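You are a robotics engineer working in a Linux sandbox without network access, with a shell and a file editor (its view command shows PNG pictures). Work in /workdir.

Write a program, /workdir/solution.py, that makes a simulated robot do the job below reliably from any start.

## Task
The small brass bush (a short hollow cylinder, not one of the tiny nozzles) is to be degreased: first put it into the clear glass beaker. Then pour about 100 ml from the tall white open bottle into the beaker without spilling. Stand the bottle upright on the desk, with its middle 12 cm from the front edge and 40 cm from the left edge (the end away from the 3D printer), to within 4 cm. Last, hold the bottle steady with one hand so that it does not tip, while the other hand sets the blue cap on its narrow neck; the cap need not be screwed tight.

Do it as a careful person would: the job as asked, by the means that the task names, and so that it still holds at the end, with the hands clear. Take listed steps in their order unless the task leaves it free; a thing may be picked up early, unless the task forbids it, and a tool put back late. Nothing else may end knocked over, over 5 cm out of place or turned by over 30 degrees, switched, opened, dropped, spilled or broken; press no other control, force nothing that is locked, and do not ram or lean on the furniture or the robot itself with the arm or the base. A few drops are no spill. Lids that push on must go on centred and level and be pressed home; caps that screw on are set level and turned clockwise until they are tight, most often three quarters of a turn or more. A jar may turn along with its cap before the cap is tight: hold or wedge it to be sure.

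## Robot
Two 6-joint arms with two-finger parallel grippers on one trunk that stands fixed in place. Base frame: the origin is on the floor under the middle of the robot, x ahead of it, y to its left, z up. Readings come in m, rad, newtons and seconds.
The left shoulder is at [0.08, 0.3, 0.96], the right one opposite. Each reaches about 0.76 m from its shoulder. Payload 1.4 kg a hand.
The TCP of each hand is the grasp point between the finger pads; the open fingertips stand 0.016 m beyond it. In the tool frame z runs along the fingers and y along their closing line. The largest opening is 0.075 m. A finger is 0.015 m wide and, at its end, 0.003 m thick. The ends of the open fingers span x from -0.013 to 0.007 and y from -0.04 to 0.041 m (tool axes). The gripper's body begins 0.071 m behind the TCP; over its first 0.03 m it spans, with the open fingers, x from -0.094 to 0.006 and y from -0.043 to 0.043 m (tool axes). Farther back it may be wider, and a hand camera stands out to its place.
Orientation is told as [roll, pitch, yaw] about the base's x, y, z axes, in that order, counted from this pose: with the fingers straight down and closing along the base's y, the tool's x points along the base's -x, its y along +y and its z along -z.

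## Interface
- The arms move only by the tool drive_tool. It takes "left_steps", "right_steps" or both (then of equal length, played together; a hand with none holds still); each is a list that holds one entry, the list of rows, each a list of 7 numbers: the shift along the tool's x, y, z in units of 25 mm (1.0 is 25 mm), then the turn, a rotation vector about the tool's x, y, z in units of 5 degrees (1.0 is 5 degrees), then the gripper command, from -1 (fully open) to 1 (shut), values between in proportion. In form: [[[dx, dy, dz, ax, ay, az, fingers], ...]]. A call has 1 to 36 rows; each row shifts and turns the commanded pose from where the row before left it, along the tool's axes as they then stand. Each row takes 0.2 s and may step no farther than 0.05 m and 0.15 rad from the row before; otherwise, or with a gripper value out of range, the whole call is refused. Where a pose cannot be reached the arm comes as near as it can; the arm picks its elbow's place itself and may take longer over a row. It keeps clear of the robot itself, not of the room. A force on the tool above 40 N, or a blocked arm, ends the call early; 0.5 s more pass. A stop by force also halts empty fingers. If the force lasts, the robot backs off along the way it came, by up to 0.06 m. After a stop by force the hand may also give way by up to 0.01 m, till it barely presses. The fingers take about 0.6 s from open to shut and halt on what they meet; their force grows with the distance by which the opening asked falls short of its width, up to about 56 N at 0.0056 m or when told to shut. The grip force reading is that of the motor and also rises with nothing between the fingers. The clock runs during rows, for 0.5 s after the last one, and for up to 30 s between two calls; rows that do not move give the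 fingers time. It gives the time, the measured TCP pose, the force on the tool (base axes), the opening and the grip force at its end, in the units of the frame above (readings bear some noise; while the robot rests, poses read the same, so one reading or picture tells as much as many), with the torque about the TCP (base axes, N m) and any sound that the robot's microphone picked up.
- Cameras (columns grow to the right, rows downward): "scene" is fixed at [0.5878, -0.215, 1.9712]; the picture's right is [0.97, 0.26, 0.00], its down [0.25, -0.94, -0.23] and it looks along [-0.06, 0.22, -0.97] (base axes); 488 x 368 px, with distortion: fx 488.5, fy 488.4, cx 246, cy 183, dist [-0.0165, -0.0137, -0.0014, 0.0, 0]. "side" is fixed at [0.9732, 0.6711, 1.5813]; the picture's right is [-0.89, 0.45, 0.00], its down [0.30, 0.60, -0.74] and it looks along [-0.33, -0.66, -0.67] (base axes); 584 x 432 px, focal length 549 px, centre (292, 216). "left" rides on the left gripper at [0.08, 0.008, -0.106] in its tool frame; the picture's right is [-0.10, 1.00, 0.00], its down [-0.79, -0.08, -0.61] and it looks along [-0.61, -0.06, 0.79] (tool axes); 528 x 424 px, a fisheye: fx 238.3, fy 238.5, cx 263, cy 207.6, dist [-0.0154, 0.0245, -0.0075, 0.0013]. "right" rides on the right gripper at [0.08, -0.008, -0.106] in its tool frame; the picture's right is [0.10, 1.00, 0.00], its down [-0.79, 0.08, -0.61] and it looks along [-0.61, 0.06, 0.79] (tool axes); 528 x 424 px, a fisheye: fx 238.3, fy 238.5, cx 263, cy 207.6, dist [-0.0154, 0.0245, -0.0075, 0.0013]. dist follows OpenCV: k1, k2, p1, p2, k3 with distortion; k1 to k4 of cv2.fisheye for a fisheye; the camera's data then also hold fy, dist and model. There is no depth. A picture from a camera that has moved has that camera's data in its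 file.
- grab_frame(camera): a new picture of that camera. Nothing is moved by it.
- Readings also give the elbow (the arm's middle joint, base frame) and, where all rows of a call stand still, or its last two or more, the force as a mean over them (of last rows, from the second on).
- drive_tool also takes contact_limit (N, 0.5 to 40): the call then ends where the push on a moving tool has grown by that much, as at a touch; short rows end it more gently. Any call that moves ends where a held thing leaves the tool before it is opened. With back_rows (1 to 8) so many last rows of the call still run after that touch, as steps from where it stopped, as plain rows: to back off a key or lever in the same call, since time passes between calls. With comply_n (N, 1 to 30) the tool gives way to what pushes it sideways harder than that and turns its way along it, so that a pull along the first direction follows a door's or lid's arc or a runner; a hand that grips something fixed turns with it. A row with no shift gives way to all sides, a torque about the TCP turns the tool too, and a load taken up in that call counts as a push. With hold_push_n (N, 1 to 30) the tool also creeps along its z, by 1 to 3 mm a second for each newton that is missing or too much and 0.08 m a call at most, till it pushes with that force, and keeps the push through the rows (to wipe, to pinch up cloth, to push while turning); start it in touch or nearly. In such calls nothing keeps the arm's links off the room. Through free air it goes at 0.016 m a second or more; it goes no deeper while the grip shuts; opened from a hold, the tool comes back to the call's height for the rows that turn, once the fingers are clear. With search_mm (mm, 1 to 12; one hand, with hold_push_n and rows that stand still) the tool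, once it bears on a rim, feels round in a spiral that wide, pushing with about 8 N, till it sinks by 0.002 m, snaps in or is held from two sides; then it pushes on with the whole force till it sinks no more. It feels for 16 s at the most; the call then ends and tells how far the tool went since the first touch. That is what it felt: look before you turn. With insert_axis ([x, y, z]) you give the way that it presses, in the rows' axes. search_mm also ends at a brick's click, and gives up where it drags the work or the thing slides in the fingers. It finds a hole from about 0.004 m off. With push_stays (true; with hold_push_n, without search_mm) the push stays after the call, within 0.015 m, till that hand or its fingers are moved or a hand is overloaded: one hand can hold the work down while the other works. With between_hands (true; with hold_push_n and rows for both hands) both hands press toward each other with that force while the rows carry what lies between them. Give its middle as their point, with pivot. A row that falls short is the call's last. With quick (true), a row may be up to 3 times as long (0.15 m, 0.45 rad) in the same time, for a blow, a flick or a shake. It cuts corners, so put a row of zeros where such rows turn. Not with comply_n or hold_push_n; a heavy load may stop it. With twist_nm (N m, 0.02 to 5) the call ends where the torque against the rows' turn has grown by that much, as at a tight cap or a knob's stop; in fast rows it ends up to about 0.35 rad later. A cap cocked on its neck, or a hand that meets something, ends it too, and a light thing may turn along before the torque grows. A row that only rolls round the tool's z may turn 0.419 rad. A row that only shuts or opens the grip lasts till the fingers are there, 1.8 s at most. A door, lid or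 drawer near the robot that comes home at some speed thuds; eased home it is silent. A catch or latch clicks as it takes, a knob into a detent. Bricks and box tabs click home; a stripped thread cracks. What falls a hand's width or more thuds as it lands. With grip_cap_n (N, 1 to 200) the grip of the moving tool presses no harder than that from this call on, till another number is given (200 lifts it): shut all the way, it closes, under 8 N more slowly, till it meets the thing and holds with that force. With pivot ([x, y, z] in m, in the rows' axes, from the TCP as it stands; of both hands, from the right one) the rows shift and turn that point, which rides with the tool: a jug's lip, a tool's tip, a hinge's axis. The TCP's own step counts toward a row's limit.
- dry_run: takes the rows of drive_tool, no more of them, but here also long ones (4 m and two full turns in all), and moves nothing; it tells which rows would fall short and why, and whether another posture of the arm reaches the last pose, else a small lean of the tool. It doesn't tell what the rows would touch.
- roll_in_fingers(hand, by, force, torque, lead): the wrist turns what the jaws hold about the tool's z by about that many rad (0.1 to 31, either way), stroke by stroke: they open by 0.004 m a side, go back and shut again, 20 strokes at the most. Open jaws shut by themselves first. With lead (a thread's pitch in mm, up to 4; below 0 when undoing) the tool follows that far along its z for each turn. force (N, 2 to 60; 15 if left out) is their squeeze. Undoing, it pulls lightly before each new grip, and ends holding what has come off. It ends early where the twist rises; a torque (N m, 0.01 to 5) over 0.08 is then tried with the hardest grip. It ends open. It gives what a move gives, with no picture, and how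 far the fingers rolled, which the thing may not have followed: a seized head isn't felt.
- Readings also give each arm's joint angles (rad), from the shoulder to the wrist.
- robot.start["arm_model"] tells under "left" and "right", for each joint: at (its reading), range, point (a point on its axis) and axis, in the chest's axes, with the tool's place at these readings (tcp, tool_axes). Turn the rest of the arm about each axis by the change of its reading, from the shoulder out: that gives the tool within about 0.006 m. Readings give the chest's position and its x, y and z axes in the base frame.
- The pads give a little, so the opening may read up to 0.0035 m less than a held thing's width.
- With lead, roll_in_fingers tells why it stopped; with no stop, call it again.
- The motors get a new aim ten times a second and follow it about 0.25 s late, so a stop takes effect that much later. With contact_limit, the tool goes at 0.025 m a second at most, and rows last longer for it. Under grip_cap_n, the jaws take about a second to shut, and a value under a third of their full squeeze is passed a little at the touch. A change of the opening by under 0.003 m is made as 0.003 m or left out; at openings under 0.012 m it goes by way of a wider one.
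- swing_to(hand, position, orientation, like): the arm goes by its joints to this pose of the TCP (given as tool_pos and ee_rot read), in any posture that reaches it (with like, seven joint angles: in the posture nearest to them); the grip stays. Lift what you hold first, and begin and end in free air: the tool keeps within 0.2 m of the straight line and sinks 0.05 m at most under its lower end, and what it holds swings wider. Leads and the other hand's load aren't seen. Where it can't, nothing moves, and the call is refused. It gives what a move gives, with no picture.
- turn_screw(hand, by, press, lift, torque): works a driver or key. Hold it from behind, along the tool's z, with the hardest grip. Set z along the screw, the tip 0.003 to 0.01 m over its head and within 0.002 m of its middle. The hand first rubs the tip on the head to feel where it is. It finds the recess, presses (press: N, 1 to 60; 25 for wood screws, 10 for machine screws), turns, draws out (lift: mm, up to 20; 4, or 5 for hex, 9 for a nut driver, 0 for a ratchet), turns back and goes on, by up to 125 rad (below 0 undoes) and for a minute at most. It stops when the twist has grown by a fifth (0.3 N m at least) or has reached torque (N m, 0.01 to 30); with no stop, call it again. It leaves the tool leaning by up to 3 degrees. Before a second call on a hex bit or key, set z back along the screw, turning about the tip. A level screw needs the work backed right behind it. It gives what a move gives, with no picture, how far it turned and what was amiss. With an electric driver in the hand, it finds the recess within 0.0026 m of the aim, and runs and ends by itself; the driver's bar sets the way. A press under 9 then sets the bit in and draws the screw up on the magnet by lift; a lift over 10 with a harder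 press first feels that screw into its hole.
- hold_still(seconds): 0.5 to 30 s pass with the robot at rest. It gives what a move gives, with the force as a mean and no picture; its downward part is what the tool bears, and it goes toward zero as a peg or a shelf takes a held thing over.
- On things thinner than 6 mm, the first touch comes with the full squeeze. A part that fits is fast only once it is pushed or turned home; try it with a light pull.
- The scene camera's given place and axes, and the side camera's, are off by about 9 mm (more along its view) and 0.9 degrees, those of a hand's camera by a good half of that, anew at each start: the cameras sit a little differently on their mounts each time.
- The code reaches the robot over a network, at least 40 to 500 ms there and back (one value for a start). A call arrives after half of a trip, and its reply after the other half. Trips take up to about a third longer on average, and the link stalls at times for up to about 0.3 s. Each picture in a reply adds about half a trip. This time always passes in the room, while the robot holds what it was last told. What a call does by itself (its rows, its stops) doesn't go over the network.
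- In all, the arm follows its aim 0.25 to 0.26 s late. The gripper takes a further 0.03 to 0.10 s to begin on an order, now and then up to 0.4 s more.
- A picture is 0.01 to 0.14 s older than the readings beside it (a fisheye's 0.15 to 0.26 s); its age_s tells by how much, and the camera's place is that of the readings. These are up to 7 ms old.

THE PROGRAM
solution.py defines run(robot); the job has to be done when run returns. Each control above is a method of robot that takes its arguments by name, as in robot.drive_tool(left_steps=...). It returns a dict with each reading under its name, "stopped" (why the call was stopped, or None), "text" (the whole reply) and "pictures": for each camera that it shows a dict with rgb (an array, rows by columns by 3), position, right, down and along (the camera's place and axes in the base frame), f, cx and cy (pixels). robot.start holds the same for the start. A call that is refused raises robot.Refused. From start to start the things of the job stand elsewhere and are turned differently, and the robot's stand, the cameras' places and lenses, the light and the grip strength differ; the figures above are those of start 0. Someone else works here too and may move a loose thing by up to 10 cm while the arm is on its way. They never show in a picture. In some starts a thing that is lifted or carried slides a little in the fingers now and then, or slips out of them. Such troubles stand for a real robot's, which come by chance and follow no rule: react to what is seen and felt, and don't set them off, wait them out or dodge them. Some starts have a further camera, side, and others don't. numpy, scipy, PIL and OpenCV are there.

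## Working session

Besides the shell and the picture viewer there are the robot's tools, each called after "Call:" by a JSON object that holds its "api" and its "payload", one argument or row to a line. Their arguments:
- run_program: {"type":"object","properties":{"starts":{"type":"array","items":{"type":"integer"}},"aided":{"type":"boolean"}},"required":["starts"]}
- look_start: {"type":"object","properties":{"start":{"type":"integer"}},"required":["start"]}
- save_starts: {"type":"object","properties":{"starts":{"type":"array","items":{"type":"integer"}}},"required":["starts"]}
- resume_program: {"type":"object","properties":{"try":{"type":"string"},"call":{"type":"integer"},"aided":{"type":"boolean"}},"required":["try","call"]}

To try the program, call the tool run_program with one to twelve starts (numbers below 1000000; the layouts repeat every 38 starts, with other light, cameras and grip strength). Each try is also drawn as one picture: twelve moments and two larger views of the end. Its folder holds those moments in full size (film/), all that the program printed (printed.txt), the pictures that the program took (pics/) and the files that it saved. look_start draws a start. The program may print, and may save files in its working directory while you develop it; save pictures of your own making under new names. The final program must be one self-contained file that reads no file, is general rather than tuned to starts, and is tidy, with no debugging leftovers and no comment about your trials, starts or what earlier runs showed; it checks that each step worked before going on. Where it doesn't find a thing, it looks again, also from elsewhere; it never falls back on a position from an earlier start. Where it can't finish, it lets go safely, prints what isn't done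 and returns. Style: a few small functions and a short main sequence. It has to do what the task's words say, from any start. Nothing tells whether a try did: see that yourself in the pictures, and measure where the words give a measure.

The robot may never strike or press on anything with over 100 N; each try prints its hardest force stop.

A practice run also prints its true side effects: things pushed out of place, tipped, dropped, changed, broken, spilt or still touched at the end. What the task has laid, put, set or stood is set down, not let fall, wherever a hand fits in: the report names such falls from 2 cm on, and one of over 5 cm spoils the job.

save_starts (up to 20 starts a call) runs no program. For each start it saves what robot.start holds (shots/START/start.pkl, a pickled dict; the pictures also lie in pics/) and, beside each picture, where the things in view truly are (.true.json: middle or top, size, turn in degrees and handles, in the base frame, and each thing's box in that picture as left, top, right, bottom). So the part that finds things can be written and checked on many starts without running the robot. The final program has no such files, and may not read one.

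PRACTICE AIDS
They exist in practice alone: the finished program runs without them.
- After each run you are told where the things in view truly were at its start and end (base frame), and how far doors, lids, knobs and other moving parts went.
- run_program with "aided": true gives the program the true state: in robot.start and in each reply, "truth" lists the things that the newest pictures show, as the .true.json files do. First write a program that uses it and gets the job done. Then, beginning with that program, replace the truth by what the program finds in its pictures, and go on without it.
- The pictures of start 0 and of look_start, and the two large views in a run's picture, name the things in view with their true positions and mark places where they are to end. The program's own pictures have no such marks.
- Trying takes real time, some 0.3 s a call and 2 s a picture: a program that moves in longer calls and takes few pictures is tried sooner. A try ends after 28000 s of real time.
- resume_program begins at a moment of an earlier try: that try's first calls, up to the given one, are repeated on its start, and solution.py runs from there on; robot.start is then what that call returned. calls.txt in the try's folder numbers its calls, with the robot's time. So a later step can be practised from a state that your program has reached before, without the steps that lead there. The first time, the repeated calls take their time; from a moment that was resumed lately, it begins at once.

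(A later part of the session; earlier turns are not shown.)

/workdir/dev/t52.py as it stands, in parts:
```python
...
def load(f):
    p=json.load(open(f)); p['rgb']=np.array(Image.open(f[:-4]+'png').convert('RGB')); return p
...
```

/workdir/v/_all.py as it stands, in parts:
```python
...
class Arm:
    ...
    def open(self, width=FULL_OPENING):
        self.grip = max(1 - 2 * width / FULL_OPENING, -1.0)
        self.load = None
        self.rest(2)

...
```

```bash
cd /workdir && sed -n 1060,1654p solution.py
```

```text
        if scene.study():
            return
    raise Trouble('not all things are found')


# ---------------------------------------------------------------- picking up

PAD = np.array([-0.003, 0.0, 0.009])       # where the fingertips bear on a small thing


def pinches(arm, thing, spot, opening, tilts, rolls):
    """What speaks against each way to just above a fingertip grasp of a small thing; and the ways, from its foot."""
    yaw, tilt, roll, back, short = grid(radians(np.arange(-80, 81, 10)), radians(tilts), radians(rolls),
                                        (0, 0.03, 0.055), (0, 0.003, 0.005))
    beyond = 0.005 * (roll != 0) + 0.003 * (arm.misses % 3) - short     # rolled fingers have to reach farther round
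    edge = shift(FINGERTIP[0] * X)
    grasps = (turn(Z, yaw + arm.azimuth(spot)) @ shift(np.outer(beyond, X)) @ pointing(0, tilt) @ shift(-PAD)
              @ edge @ turn(Z, roll) @ inv(edge))
    shut, wide = (carry(grasps, FINGERTIP + np.outer([half, -half - 0.003], Y))[..., 2].min(-1)
                  for half in (thing.radius - 0.0015, opening / 2 + 0.0015))
    camera = place(grasps @ arm.mount)[:, 2] - CAMERA_RADIUS
    slant = 2 * thing.radius * np.tan(np.arcsin(abs(grasps[:, 2, 1])))
    overlap = thing.height - slant - np.maximum(0.3 * (shut - wide), shut - camera)
    away, lift = 0.055 * Z + back[:, None] * unit(arm.base - spot), np.outer(0.003 - np.minimum(wide, camera), Z)
    ways = shift(away[:, None] * [[1], [0.35], [0]] + lift[:, None]) @ grasps[:, None]
    faults = (np.exp(1 - overlap / 0.003) + 2.5 * roll ** 4 + 25000 * short ** 2 + 0.01 * (abs(yaw) + abs(tilt - 0.5))
              + 0.2 * back + 0.5 * risk(arm.room(shift(spot) @ ways[:, 1])))
    keep = faults < 2
    return faults[keep], ways[keep]


def close_in(scene, arm, thing, way):
    """Takes the hand along a way that is given from the thing's foot, by sight. Gives that foot."""
    scene.travel(arm, shift(scene.spots[thing]) @ way[0])
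    scene.watch(arm, thing)
    foot = scene.spots[thing]
    arm.settle(shift(foot) @ way[0])
    for pose in way[1:]:
        foot = scene.glance(arm, thing, foot)
        if foot is None or not arm.glide(shift(foot) @ pose, 0.015):
            arm.glide(shift(scene.spots[thing]) @ way[0])
            raise Setback(f'the {thing.name} is not reached')
        arm.settle(shift(foot) @ pose, 0.0015, 4)
    return foot


def pick_up(scene, thing, plan, force):
    """Grasps and lifts the thing as plan(scene) says, unless it is held already. Gives the arm that holds it."""
    if scene.holder(thing):
        return scene.holder(thing)
    arm, opening, way = plan(scene)
    arm.open(opening)
    foot = close_in(scene, arm, thing, way)
    if thing is not BOTTLE:
        arm.land(shift(foot) @ way[-1])
    arm.squeeze(force)
    arm.load, arm.hold = thing, inv(arm.pose) @ shift(foot)
    with suppress(Slip):
        if arm.holds:
            arm.glide(shift(0.04 * Z) @ arm.pose if thing is BOTTLE else shift(foot) @ way[0])
            del scene.spots[thing]
            arm.misses = 0
            return arm
    scene.spots[thing], arm.misses = on_desk(foot), arm.misses + 1
    arm.open(opening)
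    arm.glide(shift(foot) @ way[0])
    raise Setback(f'the {thing.name} does not stay in the fingers')


# ---------------------------------------------------------------- the bush

def plan_bush(scene):
    """The arm, the opening and the way to grasp the bush. A rolled hand reaches farther."""
    spot, options = scene.spots[BUSH], []
    for arm in scene.free_arms():
        later = min(plan_drop(scene, arm)[0], 3)
        for opening, tilts, rolls in ((0.04, (0, 15, 30, 40, 45, 48, 50, 52, 54, 56, 58), (0,)),
                                      (0.03, np.arange(52, 63), (-30, -20, 20, 30, 35 * arm.side))):
            faults, ways = pinches(arm, BUSH, spot, opening, tilts, rolls)
            faults += risk(scene.space(arm, [BUSH]).margins(shift(spot) @ ways, Hand(opening)))
            options.append(best_of(faults + later, ways) + (arm, opening))
            if (faults < 0.2).any():
                break
    _, way, arm, opening = choose(options, 'the bush is out of reach')
    return arm, opening, way


def plan_drop(scene, arm):
    """What speaks against the way that takes the bush deepest into the beaker; and that way, from the beaker's foot."""
    spot = scene.spots[BEAKER]
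    held = PAD if arm.load is None else place(arm.hold @ shift(Z * BUSH.height / 2))
    yaw, tilt, ahead = grid(radians(np.arange(-60, 61, 15)), radians(np.arange(0, 95, 5)), 0.004 * np.arange(-4, 5))
    steep = np.minimum(tilt, radians(40))           # from a flat hand the beaker would be seen before the light wall
    poses, lookouts = (turn(Z, yaw + arm.azimuth(spot)) @ shift(np.outer(ahead - 0.36 * (np.sin(tilt) - np.sin(t)), X))
                       @ pointing(0, t) @ shift(-held) for t in (tilt, steep))
    fingers = hand_points(0.026, 0.005)
    points = carry(poses, fingers[fingers[:, 2] > -0.035])
    depth = np.where(norm(points[..., :2], axis=-1) > BEAKER.radius - 0.006, points[..., 2], 1).min(-1) - 0.003
    ways = shift(BEAKER.height * Z) @ np.stack([shift(0.04 * Z) @ lookouts, shift(0.03 * Z) @ poses,
                                                shift(np.outer(-depth, Z)) @ poses], 1)
    faults = (risk(scene.space(arm, [BEAKER]).margins(shift(spot) @ ways, Hand(0.026))) + risk(0.02 - abs(ahead)) / 2
              - 20 * depth + 0.01 * abs(yaw))
    return best_of(faults, ways)


def bush_inside(view, foot):
    """Whether a patch of brass shows on the floor of the beaker."""
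    x, y = grid(*[np.linspace(-1, 1, 60) * BEAKER.radius] * 2)
    pixels = view.project(foot + np.c_[x, y, np.full(len(x), 0.012)][np.hypot(x, y) < BEAKER.radius - 0.004])
    shade = sample(view.logs, pixels) @ BUSH.tint
    brass = (shade > np.median(shade) + BUSH.contrast / 2) * sample(view.free, pixels)
    return brass.mean() > 0.02


def drop_bush(scene):
    if BUSH in scene.spots and norm(scene.spots[BUSH] - scene.spots[BEAKER]) < BEAKER.radius:
        del scene.spots[BUSH]
    else:
        arm = pick_up(scene, BUSH, plan_bush, 20)
        fault, way = plan_drop(scene, arm)
        if fault == np.inf:
            set_down(scene, arm, scene.corner + DESK_MIDDLE, 0.12)
            raise Setback('the beaker is out of reach of the hand that holds the bush')
        foot = close_in(scene, arm, BEAKER, way[:2])
        lookout, above, inside = shift(foot) @ way
        arm.glide(inside, 0.015)
        arm.open(0.026)
        arm.glide(above, 0.015)
        arm.glide(lookout)
        if not bush_inside(arm.look(), foot):
            raise Setback('the bush is not seen in the beaker')
    scene.loose.remove(BUSH)


# ---------------------------------------------------------------- pouring

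GOAL = np.array([0.12, -0.40, 0.0])         # from the desk's front left corner
NECK = BOTTLE.profile[-1][0]
POUR_ANGLES = radians([30, 45, 60, 75, 90, 105])
BEAKER_BORE, BEAKER_FLOOR = 0.0335, 0.004
WANTED_ML = 100
STEEPEST = 108              # degrees of tipping at which the bottle has run empty


def side_grasps(scene, arm, tilt, height, depth):
    """What speaks against each way to a grasp round the bottle's body; and the ways, from its foot."""
    spot, yaw = scene.spots[BOTTLE], radians(np.arange(-90, 91, 10))
    stops = shift([(-0.09, 0, 0.025), (-0.055, 0, 0.003), (depth, 0, 0)])
    ways = shift(height * Z) @ turn(Z, yaw + arm.azimuth(spot))[:, None] @ stops @ pointing(0, radians(tilt))
    space = scene.space(arm, [BOTTLE], [post(*spot[:2], NECK - 0.005, BOTTLE.height, DESK_HEIGHT)])
    return risk(space.margins(shift(spot) @ ways, Hand())) + 0.01 * abs(yaw), ways


def tipped(mouth, spin, angle):
    """The bottle's pose when it is tipped by angle along the x of a pose over the beaker's rim."""
    back = np.interp(angle, radians([0, 45, 75]), (0.075, 0.016, 0.012))
    above = np.interp(angle, radians([0, 45, 60, 80]), (0.09, 0.066, 0.052, 0.034))
    lip = shift(np.stack([-back, 0 * back, above], -1))
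    return mouth @ lip @ turn(Y, angle) @ shift([-NECK, 0, -BOTTLE.height]) @ turn(Z, spin)


def plan_pour(scene, arm, hold):
    """What speaks against the best way to pour; its mouth, from the beaker's foot, and its spin."""
    spot = scene.spots[BEAKER]
    heading, twist, lift, short = grid(radians(np.arange(-120, 121, 10)), radians(np.arange(-90, 91, 10)),
                                       (0, 0.012), (0, 0.011, 0.02))
    offset = np.outer(BEAKER.height + lift, Z) + np.outer(short, unit((arm.base - spot) * [1, 1, 0]))
    mouth, spin = shift(offset) @ turn(Z, heading + arm.azimuth(spot)), twist - np.arctan2(*inv(hold)[1::-1, 2])
    ways = shift(spot) @ tipped(mouth[:, None], spin[:, None], POUR_ANGLES) @ inv(hold)
    stream = post(*spot[:2], 0.012, BEAKER.height + 0.03, DESK_HEIGHT)
    faults = risk(scene.space(arm, [BOTTLE], [stream]).margins(ways, Hand(2 * BOTTLE.radius)))
    usable, laden = faults < np.inf, Hand(2 * BOTTLE.radius, BOTTLE, hold)
    faults[usable] += risk(scene.space(arm, [BOTTLE, BEAKER]).margins(ways[usable], laden))
    off_centre = norm(carry(tipped(mouth, spin, np.pi / 2), np.array([[0, 0, BOTTLE.height]]))[:, 0, :2], axis=-1)
    faults += risk(BEAKER_BORE - 0.007 - off_centre) + 3 * lift + 10 * short + 0.1 * (heading * arm.side > 0)
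    best = faults.argmin()
    return faults[best], mouth[best], spin[best]


def plan_stand(scene, arm, hand, aim, leeway, skip=()):
    """What speaks against the best way to stand a load near the aim, and that way: above, down, away."""
    spin, x, y = grid(radians(np.arange(0, 360, 10)), *[np.linspace(-leeway, leeway, 3 + int(leeway / 0.03))] * 2)
    down = shift(aim + np.outer(x, X) + np.outer(y, Y)) @ turn(Z, spin) @ inv(hand.hold)
    backward = -unit(down[:, :3, 2] * [1, 1, 0])
    away = 0.02 * Z + 0.085 * backward if hand.load is BOTTLE else 0.05 * Z
    ways = np.stack([shift(0.04 * Z) @ down, down, shift(away) @ down], 1)
    space, laden = scene.space(arm, skip), Hand(FULL_OPENING, hand.load, hand.hold)
    faults = (risk(space.margins(ways[:, :2], laden)) + risk(space.margins(ways[:, 2:], Hand()))
              + 0.06 * np.hypot(x, y) / leeway + 0.01 * abs(arm.joints_for(down)[:, 4]))
    for thing in scene.spots.keys() - skip:
        faults += np.exp(-norm(place(down @ hand.hold) - scene.spots[thing], axis=-1) / 0.05)
    return best_of(faults, ways)


def plan_bottle(scene, pouring=True):
    """The arm, the opening and the way to a grasp of the bottle that also serves for pouring and for standing it."""
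    spot, options = scene.spots[BOTTLE], []
    for rank, arm in enumerate(sorted(scene.free_arms(), key=lambda arm: norm(spot - arm.base))):
        for tilt, height in ((75, 0.085), (65, 0.085), (85, 0.1), (55, 0.085)):
            fault, way = best_of(*side_grasps(scene, arm, tilt, height, 0.004))
            if fault < 1 and not any(option[0] < 0.2 for option in options):
                hand = Hand(FULL_OPENING, BOTTLE, inv(way[-1]))
                fault += plan_stand(scene, arm, hand, scene.corner + GOAL, 0.012, [BOTTLE, CAP])[0] + 0.1 * rank
                fault += plan_pour(scene, arm, hand.hold)[0] if pouring else 0
                options.append((fault, arm, FULL_OPENING, way))
    return choose(options, 'the bottle cannot be handled where things stand')[1:]


def plan_watch(scene, arm, bottles):
    """What speaks against the best pose for watching the beaker and the bottle at its poses; and that pose."""
    spot, pourer = scene.spots[BEAKER], scene.partner(arm)
    around, away, height, yaw, tilt = grid(radians(np.arange(0, 360, 15)), (0.17, 0.21, 0.25, 0.3, 0.36), (0.17, 0.21),
                                           radians([-45, -30, 30, 45]), radians([10, 25, 40, 55]))
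    eyes = spot + place(turn(Z, around) @ shift(np.outer(away, -X))) + np.outer(height, Z)
    poses = shift(eyes) @ pointing(around + yaw, tilt) @ shift(-place(arm.mount))
    keep = arm.room(poses) > 0.008
    poses, eyes, around, away, height = (a[keep] for a in (poses, eyes, around, away, height))
    view = [view for view in scene.views if view.arm is arm and view.opening > 0.07][-1]
    shown = [sample(view.free, view.pixels(carry(inv(poses @ arm.mount), points))).mean(-1)
             for points in (spot + thing_points(BEAKER) * [1.2, 1.2, 0.7], carry(bottles[3], thing_points(BOTTLE)))]
    pouring = pourer.joints_for(bottles @ inv(pourer.hold))
    hidden = scene.space(arm, other=(pouring, pourer.hand)).sight_gaps(eyes, spot + 0.02 * Z) < 0.026
    space = scene.space(arm, other=(np.r_[np.linspace(pourer.joints, pouring[0], 8), pouring], pourer.hand))
    across = np.cos(around - np.arctan2(*bottles[3, 1::-1, 2]))
    faults = 5 * (1 - shown[0]) + 1 - shown[1] + hidden + away + abs(height / away - 0.7) / 5
    faults += 0.5 * (across - 0.1) ** 2
    best = np.argsort(faults)[:600]
    faults = faults[best] + 3 * risk(space.margins(poses[best, None], Hand()) - 0.005)
    return best_of(faults, poses[best])


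class Gauge:
    """Reads the beaker's filling from how high its far wall has changed, for a camera that stays put."""

    def __init__(self, view, foot):
        self.heights = np.arange(BEAKER_FLOOR - 0.015, 0.075, 0.00025)
        far = np.arctan2(*(foot - place(view.camera))[1::-1]) + radians(np.linspace(-60, 60, 49))
        self.wall = foot + place(turn(Z, far) @ shift(BEAKER_BORE * X)) + self.heights[:, None, None] * Z
        self.surround = foot + thing_points(BEAKER) * np.linspace(1.5, 3, 8)[:, None, None] * [1, 1, 0.2]
        self.empty = self.shades(view)

    def shades(self, view):
        logs = cv2.GaussianBlur(view.logs, (0, 0), 0.7)
        return [sample(logs, view.project(points)) for points in (self.wall, self.surround)]

    def changes(self, view):
        wall, surround = (now - before for now, before in zip(self.shades(view), self.empty))
        return norm(wall - np.median(surround, axis=(0, 1)), axis=-1)

    def read(self, view):
        """Millilitres in the beaker."""
        wet = np.clip(np.quantile(self.changes(view), 0.3, axis=1) / 0.11 - 1, -1, 1)
        level = self.heights[np.cumsum(wet).argmax()] - BEAKER_FLOOR
        return max(level, 0) * np.pi * BEAKER_BORE ** 2 * 1e6


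def sight_load(arm, view):
    """The pose of what the hand holds, which may have slid."""
    expected, spans = arm.pose @ arm.hold, (12, 8, 5, 3, 2)
    if arm.load is CAP:
        fits = [measure([view.whole()], shape, expected, 0.004, 0.2, spans) for shape in (CAP_WALL, CAP)]
    else:
        fits = [measure([view], arm.load, expected, 0.003, 0.05, spans)]
    pose, _, share = max(fits, key=lambda fit: fit[2])
    return pose if share > 0.3 else expected


def check_hold(arm):
    view = arm.look()
    arm.hold = inv(arm.pose) @ sight_load(arm, view)


def capacity(angle):
    """The most millilitres that stay in the bottle when it is tipped by so many degrees."""
    x, y, z = grid(*[np.arange(-0.0325, 0.033, 0.001)] * 2, np.arange(0.002, BOTTLE.height, 0.002))
    inside = np.hypot(x, y) < np.interp(z, *np.transpose(BOTTLE.profile)[::-1]) - 0.001
    over_lip = (z - BOTTLE.height) * np.cos(radians(angle)) - (x - NECK) * np.sin(radians(angle))
    return 0.002 * np.clip(0.5 - over_lip[inside] / 0.001, 0, 1).sum()


def fill(arm, watcher, gauge, tool):
    """Tips the bottle little by little until the beaker holds the wanted amount, and tips it back as it was."""
    angle, poured, content = 55, 0.0, 0.0

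    def read(rows):
        """The gauge's reading, or what must have run out of the bottle by now if that is more."""
        nonlocal content
        seen = gauge.read(watcher.look(rows))
        content = 0.0 if seen < 10 else content or seen + capacity(angle)
        return max(seen, 0.95 * (content - capacity(angle)))

    for _ in range(3):
        rate, then = 0.0, arm.time
        while poured + 0.9 * rate < WANTED_ML - 2 and angle < STEEPEST:
            angle += np.clip((WANTED_ML + 4 - poured - 3 * rate) / 24, 0, 1.5) if poured > 3 else 2.5
            arm.follow(arm.joints_for(tool(angle)), 0.5)
            before, poured = poured, read(0)
            rate, then = max(poured - before, 0) / (arm.time - then), arm.time
        arm.reach(tool([angle - 6, angle - 12]), 1.0)
        poured = read(5)
        if poured > 0.9 * WANTED_ML or angle >= STEEPEST:
            break
        angle -= 2
    arm.reach(tool(np.linspace(angle - 12, 55, 4)), 0.6)
    return poured


def prepare_pour(scene, arm):
    """Posts the other hand as a lookout. Gives the tool's pose as a function of the bottle's tipping, in degrees."""
    watcher = scene.partner(arm)
    watcher.open()
    withdraw(scene)
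    check_hold(arm)
    _, mouth, spin = choose([plan_pour(scene, arm, arm.hold)], 'the bottle cannot be brought over the beaker')
    bottles = shift(scene.spots[BEAKER]) @ tipped(mouth, spin, POUR_ANGLES)
    _, lookout = choose([plan_watch(scene, watcher, bottles)], 'there is no place to watch the beaker from')
    scene.travel(watcher, lookout)
    scene.watch(watcher, BEAKER)
    return lambda angle: shift(scene.spots[BEAKER]) @ tipped(mouth, spin, radians(angle)) @ inv(arm.hold)


def pour(scene):
    arm = pick_up(scene, BOTTLE, plan_bottle, 40)
    tool = prepare_pour(scene, arm)
    watcher, foot = scene.partner(arm), scene.spots[BEAKER]
    scene.travel(arm, tool(30), 0.6)
    arm.reach(tool(np.arange(35, 56, 5)), 0.5)
    check_hold(arm)
    arm.settle(tool(55), 0.003, 3)
    view = watcher.look()
    found = scene.find(view, BEAKER, foot, 0.2)
    poured = fill(arm, watcher, Gauge(view, found[0]), tool) if found and norm(found[0] - foot) < 0.012 else None
    arm.reach(tool(np.arange(48, -1, -8)), 0.6)
    arm.reach(shift(0.02 * Z) @ tool(0), 0.6)
    if poured is None:
        del scene.spots[BEAKER]
        raise Setback('the beaker is not under the bottle')
    print(f'Poured about {poured:.0f} ml.')
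    if poured < 0.65 * WANTED_ML:
        raise Trouble('too little has run into the beaker')


# ---------------------------------------------------------------- setting down

def hold_aside(scene, arm):
    """Takes the upright bottle out of the other arm's way."""
    spin, x, y, z = grid(radians(np.arange(0, 360, 15)), (0.32, 0.38, 0.44, 0.5), (0.2, 0.26, 0.32, 0.38),
                         (0.04, 0.08, 0.12))
    poses = shift(np.c_[x, y * arm.side, z + DESK_HEIGHT]) @ turn(Z, spin) @ inv(arm.hold)
    faults = (risk(scene.space(arm).margins(poses[:, None], arm.hand) - 0.005) + 0.2 * z - 0.5 * y
              + 0.05 * abs(arm.joints_for(poses)[:, 4]))
    scene.travel(arm, choose([best_of(faults, poses)], 'there is no room for the bottle')[1], 0.6)


def withdraw(scene):
    """Takes the hands out of the way, the higher one first. Shut fingers without a load open."""
    for arm in sorted(scene.arms, key=lambda arm: (arm.load is BOTTLE, -place(arm.pose)[2])):
        if arm.load is None and arm.grip == 1:
            arm.open(arm.opening + 0.03)
        with suppress(Trouble):
            if arm.load is BOTTLE:
                hold_aside(scene, arm)
            else:
                scene.park(arm)


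def set_down(scene, arm, aim, leeway):
    """Stands the load on the desk near the aim and lets go of it."""
    thing, plan = arm.load, plan_stand(scene, arm, arm.hand, aim, leeway)
    _, (above, down, away) = choose([plan], f'the {thing.name} cannot be set down')
    scene.travel(arm, above, 0.6)
    upright = shift(on_desk(place(down @ arm.hold))) @ turn(Z, rotation_vector(down @ arm.hold)[2])
    check_hold(arm)
    down = upright @ inv(arm.hold)
    arm.glide(shift(0.01 * Z) @ down, 0.015)
    arm.settle(shift(0.005 * Z) @ down, 0.002, 3)
    arm.land(shift(0.005 * Z) @ down)
    scene.spots[thing] = on_desk(place(arm.pose @ arm.hold))
    arm.open(arm.opening + 0.02)
    arm.glide(away, 0.02)


def at_goal(scene):
    return BOTTLE in scene.spots and norm(scene.spots[BOTTLE] - scene.corner - GOAL) < 0.028


def stand_bottle(scene):
    """Stands the bottle at its goal, unless it is there. The cap is taken up first, as it may lie in the way."""
    if at_goal(scene):
        return
    pick_up(scene, CAP, plan_cap, 22)
    withdraw(scene)
    arm = pick_up(scene, BOTTLE, lambda scene: plan_bottle(scene, pouring=False), 40)
    corner = find_corner(scene.views)
    if corner is not None and norm(corner - scene.corner) < 0.03:
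        scene.corner = corner
    set_down(scene, arm, scene.corner + GOAL, 0.012)
    scene.watch(arm, BOTTLE)
    if not at_goal(scene):
        raise Setback('the bottle does not stand at its place')


# ---------------------------------------------------------------- the cap

SEAT_DEPTH = 0.009          # how far the cap sinks over the neck
CAP_RELEASE = 0.045         # the opening that lets go of it


def on_neck(gap):
    return shift(np.multiply.outer(BOTTLE.height + np.asarray(gap), Z))


def plan_seat(scene, arm, hold, steadying):
    """What speaks against the best way to bring the cap onto the neck in plain sight, and the cap's spin in it.

    steadying gives the joint angles of the other arm.
    """
    spot, spins = scene.spots[BOTTLE], turn(Z, radians(np.arange(0, 360, 6)))
    ways = shift(spot) @ on_neck([0.025, -SEAT_DEPTH]) @ spins[:, None] @ inv(hold)
    space = scene.space(arm, [BOTTLE], other=(steadying, Hand(2 * BOTTLE.radius, spacing=0.008)))
    sight = space.sight_gaps(place(ways[:, 1] @ arm.mount), spot + 0.135 * Z)
    faults = (risk(space.margins(ways, Hand(CAP_RELEASE, CAP, hold, 0.012))) + np.exp(-sight.clip(0) / 0.012)
              + 0.02 * abs(arm.joints_for(ways[:, 0])[:, 4]))
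    return best_of(faults, spins)


def plan_steady(scene, arm, hold):
    """What speaks against the other hand's best grasp of the bottle while this arm brings the cap; and its way."""
    holder, best = scene.partner(arm), (np.inf, None)
    for tilt, height in ((85, 0.104), (90, 0.109), (85, 0.097), (90, 0.104), (80, 0.091), (75, 0.083)):
        for fault, way in zip(*side_grasps(scene, holder, tilt, height, -0.005)):
            if fault < min(best[0], 0.7):
                fault += plan_seat(scene, arm, hold, holder.joints_for(shift(scene.spots[BOTTLE]) @ way[-1]))[0]
                best = (fault, way) if fault < best[0] else best
    return best


def plan_cap(scene):
    """The arm, the opening and the way to a grasp of the cap that also serves for setting it on, a flat one at best."""
    spot, later, options = scene.spots[CAP], copy(scene), []
    later.spots = {BEAKER: scene.spots[BEAKER], BOTTLE: scene.corner + GOAL}
    for tilts in ((48,), (53,), (35, 42), (0, 15, 25)):
        for arm in scene.free_arms():
            faults, ways = pinches(arm, CAP, spot, 0.055, tilts, (0,))
            fault, way = best_of(faults + risk(scene.space(arm, [CAP]).margins(shift(spot) @ ways, Hand(0.055))), ways)
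            if fault < np.inf:
                options.append((fault + min(plan_steady(later, arm, inv(way[-1]))[0], 1.5), arm, 0.055, way))
        if any(option[0] < 0.6 for option in options):
            break
    return choose(options, 'the cap is out of reach')[1:]


def sight_neck(arm, view, bottle):
    """The bottle's pose, as the hand that brings the cap sees it."""
    view = view.without(carry(arm.pose @ arm.hold, thing_points(CAP)), 2)
    for _ in range(2):
        pose, _, share = measure([view], BOTTLE, bottle, (0.004, 0.004, 0.003), 0.005, spans=(10, 6, 3, 2))
        if share > 0.42:
            return pose
        bottle = shift(search([view], BOTTLE, place(bottle)[:2] - 0.025, place(bottle)[:2] + 0.025, 5)[0])
    raise Setback('the neck is not in plain sight')


def seat_cap(arm, foot, spin, start):
    """Lays the cap on the neck, start ahead of its middle, and edges it along the line of sight. Tells if it sank."""
    bottle = shift(foot)
    forward = unit(place(bottle - arm.pose @ arm.mount) * [1, 1, 0])

    def tool(gap, ahead=start):
        return shift(place(bottle @ on_neck(gap)) + ahead * forward) @ spin @ inv(arm.hold)

    def depth():
        nonlocal bottle
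        view = arm.look()
        with suppress(Setback):
            bottle = sight_neck(arm, view, bottle)
        gap = place(sight_load(arm, view) - bottle @ on_neck(0))
        return -gap[2]

    arm.glide(tool(0.03))
    check_hold(arm)
    for gap in (0.015, 0.007):
        bottle = sight_neck(arm, arm.look(), bottle)
        arm.settle(tool(gap), 0.001, 4)
    bottle = sight_neck(arm, arm.look(), bottle)
    arm.follow(arm.joints_for(tool(-0.002)), 0.1)
    for ahead in (0, 0, 0.001, 0.002, 0.003, 0.004, 0.005, 0.006):
        if depth() > SEAT_DEPTH / 3:
            break
        arm.press(tool(0, start + ahead), 0.001 if ahead else 0.003)
    for _ in range(3):
        if not SEAT_DEPTH / 3 < depth() < 0.9 * SEAT_DEPTH:
            break
        arm.press(arm.pose, 0.003)
    return depth() > 0.55 * SEAT_DEPTH


def cap_shows(view, cap):
    """Whether the cap shows at about this pose."""
    _, _, share = measure([view], CAP, cap, 0.004, 0.02, spans=(12, 8, 5, 3, 2))
    return share > 0.3


def take_cap(scene):
    """Gives the arm that holds the cap. A grasp that leaves the other hand little room is made anew."""
    arm = scene.holder(CAP)
    if arm and plan_steady(scene, arm, arm.hold)[0] > 1.1:
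        set_down(scene, arm, scene.corner + DESK_MIDDLE, 0.12)
        withdraw(scene)
    arm = pick_up(scene, CAP, plan_cap, 22)
    withdraw(scene)
    return arm


def steady_bottle(scene, holder, way):
    """Holds the standing bottle fast. Gives the pose to which the hand can back off."""
    holder.open()
    foot = close_in(scene, holder, BOTTLE, way)
    holder.squeeze(25)
    scene.spots[BOTTLE] = on_desk(place(holder.pose @ inv(way[-1])))      # the hand may have shifted it
    if holder.opening < 1.6 * BOTTLE.radius:
        raise Setback('the bottle is not held')
    return shift(foot) @ way[0]


def set_cap(scene):
    stand_bottle(scene)
    withdraw(scene)
    arm = take_cap(scene)
    holder = scene.partner(arm)
    _, way = choose([plan_steady(scene, arm, arm.hold)], 'the two hands have no room at the bottle')
    clear = steady_bottle(scene, holder, way)
    _, spin = choose([plan_seat(scene, arm, arm.hold, holder.joints)], 'the two hands have no room at the bottle')
    scene.travel(arm, shift(scene.spots[BOTTLE]) @ on_neck(0.03) @ spin @ inv(arm.hold))
    if not any(seat_cap(arm, scene.spots[BOTTLE], spin, start) for start in (0, -0.006, -0.003)):
        raise Setback('the cap does not sink over the neck')
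    cap = arm.pose @ arm.hold
    arm.open(CAP_RELEASE)
    arm.glide(shift(0.035 * Z) @ arm.pose)
    on_bottle = cap_shows(arm.look(), cap)
    scene.park(arm)
    holder.open()
    holder.glide(clear, 0.02)
    if not (on_bottle or cap_shows(holder.look(), cap)):
        raise Setback('the cap is not seen on the bottle')
    scene.loose.remove(CAP)


# ---------------------------------------------------------------- the job

STEPS = ((drop_bush, 'put the bush into the beaker'), (pour, 'pour 100 ml into the beaker'),
         (stand_bottle, 'stand the bottle at its place'), (set_cap, 'set the cap on the bottle'))


def attempt(scene, step, tries=8):
    """Does a step; after a setback it clears the hands away, finds what is lost and begins the step anew."""
    for setbacks in range(tries):
        scene.setbacks = setbacks
        try:
            withdraw(scene)
            for thing in scene.loose:
                if thing not in scene.spots and not scene.holder(thing):
                    scene.seek(thing)
            return step(scene)
        except (Setback, Slip) as setback:
            print(f'Setback: {setback}.')
            if setbacks == tries - 1:
                raise


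def let_go(scene):
    """Sets down whatever is still held and clears the hands away."""
    for _ in range(3):
        with suppress(Trouble, Slip):
            withdraw(scene)
            for arm in scene.arms:
                if arm.load is not None:
                    set_down(scene, arm, scene.corner + DESK_MIDDLE, 0.12)
                    withdraw(scene)
            return


def run(robot):
    scene = Scene([Arm(robot, 'left'), Arm(robot, 'right')])
    remaining = list(STEPS)
    try:
        survey(scene)
        while remaining:
            attempt(scene, remaining[0][0])
            remaining.pop(0)
        print('The job is done.')
    except Exception as trouble:        # whatever it is, the hands have to let go safely
        print(f'Stopped: {trouble}. Not done: ' + '; '.join(words for _, words in remaining) + '.')
    let_go(scene)
```

```bash
cd /workdir && ls runs/032_start926603/film; awk '{print $4,$5,$6,$7}' runs/032_start926603/calls.txt | sort | uniq -c; cat > dev/t60.py <<'E'
import json,glob,sys,numpy as np
d=sys.argv[1]; a=int(sys.argv[2])
T={int(l.split()[0]):l.split()[1] for l in open(d+'/calls.txt')}
for f in sorted(glob.glob(d+'/pics/*.json')):
    n=int(f.split('/')[-1].split('_')[0])
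    if n>=a:
        j=json.load(open(f)); print(f.split('/')[-1][:-5],T.get(n),np.round(j['position'],3),np.round(j['along'],2))
E
python3 dev/t60.py runs/032_start926603 200 | head -70
```

```text
00_0s.png
01_22s.png
02_44s.png
03_83s.png
04_107s.png
05_136s.png
06_186s.png
07_233s.png
08_292s.png
09_345s.png
10_425s.png
11_517s.png
    316 drive_tool   
     93 grab_frame   
207_right 320.7 [ 0.273 -0.206  0.833] [ 0.44  0.89 -0.14]
213_right 329.3 [ 0.277 -0.201  0.829] [ 0.44  0.89 -0.14]
221_right 343.1 [ 0.279 -0.202  0.793] [ 0.44  0.89 -0.13]
236_left 369.0 [ 0.294 -0.035  0.873] [-0.18 -0.98  0.02]
252_left 384.6 [0.297 0.051 0.851] [-0.18 -0.98  0.01]
268_left 402.4 [0.355 0.023 0.802] [-0.42 -0.74  0.52]
275_left 407.3 [0.352 0.024 0.802] [-0.41 -0.75  0.52]
284_left 414.9 [ 0.337 -0.01   0.786] [-0.42 -0.73  0.54]
298_right 424.9 [ 0.234 -0.281  0.958] [ 0.13  0.99 -0.08]
300_right 425.7 [ 0.234 -0.281  0.957] [ 0.13  0.99 -0.08]
306_right 431.1 [ 0.23  -0.3    0.944] [ 0.14  0.99 -0.09]
313_right 435.6 [ 0.231 -0.3    0.936] [ 0.13  0.99 -0.08]
316_right 437.3 [ 0.232 -0.302  0.929] [ 0.14  0.99 -0.08]
319_right 439.7 [ 0.232 -0.302  0.928] [ 0.14  0.99 -0.08]
322_right 443.4 [ 0.233 -0.301  0.927] [ 0.14  0.99 -0.07]
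325_right 445.3 [ 0.232 -0.3    0.927] [ 0.14  0.99 -0.07]
328_right 447.2 [ 0.232 -0.299  0.928] [ 0.14  0.99 -0.07]
331_right 449.2 [ 0.232 -0.298  0.928] [ 0.13  0.99 -0.08]
334_right 451.2 [ 0.231 -0.297  0.929] [ 0.14  0.99 -0.09]
338_right 453.0 [ 0.23  -0.294  0.929] [ 0.13  0.99 -0.09]
341_right 455.2 [ 0.229 -0.294  0.929] [ 0.14  0.99 -0.09]
343_right 457.1 [ 0.229 -0.294  0.929] [ 0.13  0.99 -0.09]
346_right 459.0 [ 0.234 -0.285  0.954] [ 0.14  0.99 -0.1 ]
348_right 460.0 [ 0.234 -0.285  0.954] [ 0.14  0.99 -0.1 ]
352_right 462.8 [ 0.227 -0.302  0.944] [ 0.13  0.99 -0.07]
358_right 467.3 [ 0.226 -0.305  0.936] [ 0.13  0.99 -0.08]
361_right 469.0 [ 0.227 -0.302  0.929] [ 0.13  0.99 -0.08]
364_right 470.6 [ 0.229 -0.302  0.927] [ 0.13  0.99 -0.07]
367_right 473.7 [ 0.228 -0.302  0.925] [ 0.14  0.99 -0.06]
371_right 476.8 [ 0.23  -0.303  0.925] [ 0.13  0.99 -0.06]
374_right 479.2 [ 0.23  -0.302  0.927] [ 0.13  0.99 -0.07]
377_right 481.1 [ 0.23  -0.303  0.927] [ 0.13  0.99 -0.07]
380_right 483.1 [ 0.229 -0.302  0.928] [ 0.14  0.99 -0.08]
383_right 484.8 [ 0.229 -0.302  0.928] [ 0.14  0.99 -0.08]
386_right 486.7 [ 0.23  -0.3    0.929] [ 0.14  0.99 -0.09]
388_right 487.6 [ 0.23  -0.299  0.929] [ 0.14  0.99 -0.09]
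391_right 489.7 [ 0.233 -0.283  0.958] [ 0.14  0.98 -0.1 ]
393_right 490.5 [ 0.233 -0.283  0.958] [ 0.14  0.98 -0.1 ]
399_right 495.4 [ 0.231 -0.299  0.948] [ 0.13  0.99 -0.09]
403_right 502.2 [ 0.229 -0.302  0.938] [ 0.13  0.99 -0.09]
407_right 510.1 [ 0.231 -0.301  0.93 ] [ 0.13  0.99 -0.09]
410_right None [ 0.231 -0.3    0.928] [ 0.13  0.99 -0.08]
413_right None [ 0.232 -0.3    0.928] [ 0.13  0.99 -0.08]
416_right None [ 0.232 -0.3    0.928] [ 0.13  0.99 -0.08]
419_right None [ 0.231 -0.3    0.929] [ 0.13  0.99 -0.09]
422_right None [ 0.231 -0.3    0.93 ] [ 0.14  0.99 -0.1 ]
425_right None [ 0.231 -0.299  0.931] [ 0.13  0.99 -0.1 ]
428_right None [ 0.228 -0.299  0.927] [ 0.13  0.99 -0.11]
430_right None [ 0.228 -0.299  0.927] [ 0.13  0.99 -0.11]
433_right None [ 0.227 -0.3    0.924] [ 0.13  0.98 -0.11]
435_right None [ 0.227 -0.3    0.924] [ 0.13  0.98 -0.11]
439_right None [ 0.221 -0.301  0.96 ] [ 0.13  0.98 -0.13]
```

```bash
cd /workdir && cat dev/mk.sh; cat dev/sh.sh; cat dev/rec.py; sh dev/mk.sh && wc -l solution.py && grep -n "DBG" dev/src/* | cut -c1-170 | head -50
```

```text
#!/bin/sh
cd /workdir; cat dev/src/*.py ${1:+dev/$1.py} dev/rec.py > solution.py; python3 -m py_compile solution.py
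#!/bin/sh
# dev/sh.sh RUN [from-pattern] : condensed dbg
awk -v p="${2:-.}" '$0~p{f=1} f' /workdir/runs/$1/dbg.txt | grep -v -e '^    gauge' -e 'plan_pour' | sed -e 's/^  pic \([0-9]*\) (call \([0-9]*\)) \(.\).*/#\1\3@\2/' -e 's/  */ /g' -e 's/stopped: stopped in row/STOP/' -e 's/the force on the tool passed its limit at//' -e 's/(the readings are.*//' | awk '/^#/{printf "%s ",$0; next}{print}' | cut -c1-170


# ======== DEV recorder
import pickle as _pk, traceback as _tb
np.set_printoptions(formatter={'float':lambda x:'%.4g'%x}, linewidth=200)
_dbg=open('dbg.txt','w')
def DBG(*a,**k): print(*a,**k,file=_dbg,flush=True)
class _Rec:
    def __init__(s, robot):
        s._r = robot; s.seen = {}; s.start = robot.start; s.Refused = robot.Refused; s.log = [('start', {}, robot.start)]
    def truth(s,r,cam):
        T={t['name']:t for t in r['truth']}; N={BUSH:'brass bush',BEAKER:'lab beaker',BOTTLE:'alcohol bottle',CAP:'alcohol bottle cap'}
        for th,n in N.items():
            if n not in T: continue
            c=np.array(T[n]['centre']); held=[a for a in SCENE.arms if a.load is th]
            if not held and th in s.seen and norm(c-s.seen[th])>.008: DBG('  TRUE MOVE',th.name,(1e3*(c-s.seen[th])).round(),c,T[n].get('tilt'))
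            s.seen[th]=c
            if held: s.seen.pop(th)
            if held and held[0].name==cam and th is not BUSH: DBG('    true',th.name,'est-true',(1e3*(place(held[0].pose@held[0].hold@shift(Z*th.height/2))-c)).round(1),'tilt',T[n].get('tilt'),*(['cap-neck',(1e3*(c-T[N[BOTTLE]]['centre'])-[0,0,85.5]).round(1),T[N[BOTTLE]].get('tilt')] if th is CAP and N[BOTTLE] in T and c[2]>.89 else []))
    def __getattr__(s, n):
        def call(**kw):
            r = getattr(s._r, n)(**kw); s.log.append((n, kw, r))
            if n=='grab_frame' and 'SCENE' in globals():
                r['state']=dict(errors=[a.errors.copy() for a in SCENE.arms],spots={t.name:p.copy() for t,p in SCENE.spots.items()},hold=[a.hold for a in SCENE.arms])
                if 'truth' in r: s.truth(r,kw['camera'])
                DBG('  pic %d (call %d) %s'%(sum(l[0]==n for l in s.log)-1,len(s.log)-1,kw['camera']))
            if r.get('stopped'): print('  [call %d %s stopped: %s]' % (len(s.log) - 1, n, r['stopped'])); DBG('  [call %d stopped: %s]' % (len(s.log) - 1, r['stopped']))
            return r
        return call
_init=Scene.__init__
def _i(s,arms):
    global SCENE; SCENE=s; _init(s,arms)
Scene.__init__=_i
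_run = run
def run(robot):
    global REC
    REC = _Rec(robot)
    try: _run(REC)
    finally: _pk.dump(REC.log, open('log.pkl', 'wb'))
1730 solution.py
dev/src/25_arm.py:149:        DBG('  land', (1e3 * place(self.pose - pose)).round(1), 'elbow', np.degrees(self.joints[2]).round())
dev/src/25_arm.py:152:            DBG('  land', (1e3 * place(self.pose - pose)).round(1))
dev/src/30_scene.py:84:            DBG(thing.name, round(score, 2), end=' ')
dev/src/30_scene.py:149:            if rival > score + 0.1: DBG('    find', thing.name, round(score, 2), round(rival, 2), (other - foot).round(3))
dev/src/30_scene.py:154:            self.last = round(score, 2), round(share, 2); DBG(end='')
dev/src/30_scene.py:165:            if thing is target: DBG('    watch', thing.name, *self.last, found and (1e3 * (found[0] - spot)).round(1))
dev/src/30_scene.py:168:                    DBG('  MOVED', thing.name, (found[0] - spot).round(3))
dev/src/30_scene.py:182:        DBG('    glance', thing.name, *self.last, found and (1e3 * (found[0] - foot)).round(1), 'elbow', np.degrees(arm.joints[2]).round())
dev/src/30_scene.py:204:                DBG('  seek', thing.name, arm.name, score, spot)
dev/src/40_steps.py:41:        DBG('  at', (1e3 * (place(arm.pose) - place(shift(foot) @ pose))).round(1))
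dev/src/40_steps.py:54:    DBG('  landed', (1e3 * (place(arm.pose) - place(shift(foot) @ way[-1]))).round(1))
dev/src/40_steps.py:57:    DBG('  grasped', arm.opening)
dev/src/40_steps.py:85:    DBG('  plan_bush', round(_, 2), arm.name, opening, 'yaw,tilt,roll', np.degrees(Rotation.from_matrix(way[-1][:3, :3]).as_euler('ZYZ') * [1, -1, 
dev/src/40_steps.py:104:    i = faults.argmin(); DBG('  plan_drop', faults[i].round(2), np.degrees([yaw[i], tilt[i]]), ahead[i].round(3), 'depth', depth[i].round(3))
dev/src/40_steps.py:114:    DBG('  bush_inside', brass.mean().round(3))
dev/src/40_steps.py:130:        DBG('  inside', (1e3 * place(arm.pose - inside)).round(1))
dev/src/50_bottle.py:45:    DBG('  plan_pour', faults[best].round(2), np.degrees([heading[best], twist[best]]).round(), lift[best], short[best])
dev/src/50_bottle.py:75:                DBG('  plan_bottle', arm.name, tilt, options[-1][0].round(2))
dev/src/50_bottle.py:99:    i = best[faults.argmin()]; DBG('  plan_watch', faults.min().round(2), 'around', np.degrees(around[i]).round(), away[i], height[i], 'shown', sh
dev/src/50_bottle.py:136:    DBG('    hold', (1e3 * place(inv(arm.pose) @ pose - arm.hold)).round(1), np.degrees(rotation_vector(inv(arm.pose) @ pose @ inv(arm.hold))).ro
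dev/src/50_bottle.py:162:        if angle > 76: DBG('    seen %.1f least %.1f content %.0f' % (seen, content - capacity(angle), content))
dev/src/50_bottle.py:172:            if angle > 76: DBG('  pour %.1f true %.1f ml %.1f rate %.1f t %.1f' % (angle, np.degrees(np.arccos((arm.pose @ arm.hold)[2, 2])), pou
dev/src/50_bottle.py:175:        DBG('  poured', poured)
dev/src/50_bottle.py:207:    DBG('  beaker', *scene.last, found and (1e3 * (found[0] - foot)).round(1))
dev/src/50_bottle.py:228:    i = faults.argmin(); DBG('  aside', faults[i].round(2), x[i], y[i], z[i], np.degrees(arm.joints_for(poses[i])).round())
dev/src/50_bottle.py:254:    DBG('  above', (1e3 * place(arm.pose - down)).round(1))
dev/src/50_bottle.py:256:    DBG('  down', (1e3 * place(arm.pose - down)).round(1))
dev/src/50_bottle.py:259:    DBG('  opened', (1e3 * place(arm.pose - down)).round(1))
dev/src/50_bottle.py:275:    DBG('  corner', scene.corner.round(3), corner)
dev/src/60_cap.py:35:    DBG('  plan_steady', round(best[0], 2), best[1] is not None and (np.degrees([np.arctan2(best[1][-1][1, 2], best[1][-1][0, 2]), np.arccos(-best[1]
dev/src/60_cap.py:49:                DBG('  plan_cap', round(fault, 2), arm.name, 'tilt', np.degrees(np.arccos(-way[-1][2, 2])).round())
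dev/src/60_cap.py:60:        DBG('  neck', (1e3 * place(pose - bottle)).round(1), round(share, 2), 'cap off', (1e3 * (place(arm.pose @ arm.hold) - place(pose @ on_neck(0)
dev/src/60_cap.py:71:    DBG('  forward', forward.round(2))
dev/src/60_cap.py:82:        DBG('  gap', (1e3 * gap).round(1))
dev/src/60_cap.py:106:    DBG('  cap_shows', round(share, 2))
dev/src/70_main.py:21:            DBG('SETBACK', setback)
dev/src/70_main.py:43:        DBG(scene.corner, [len(a.tips) for a in scene.arms])
dev/src/70_main.py:50:        DBG('TROUBLE', trouble)
```

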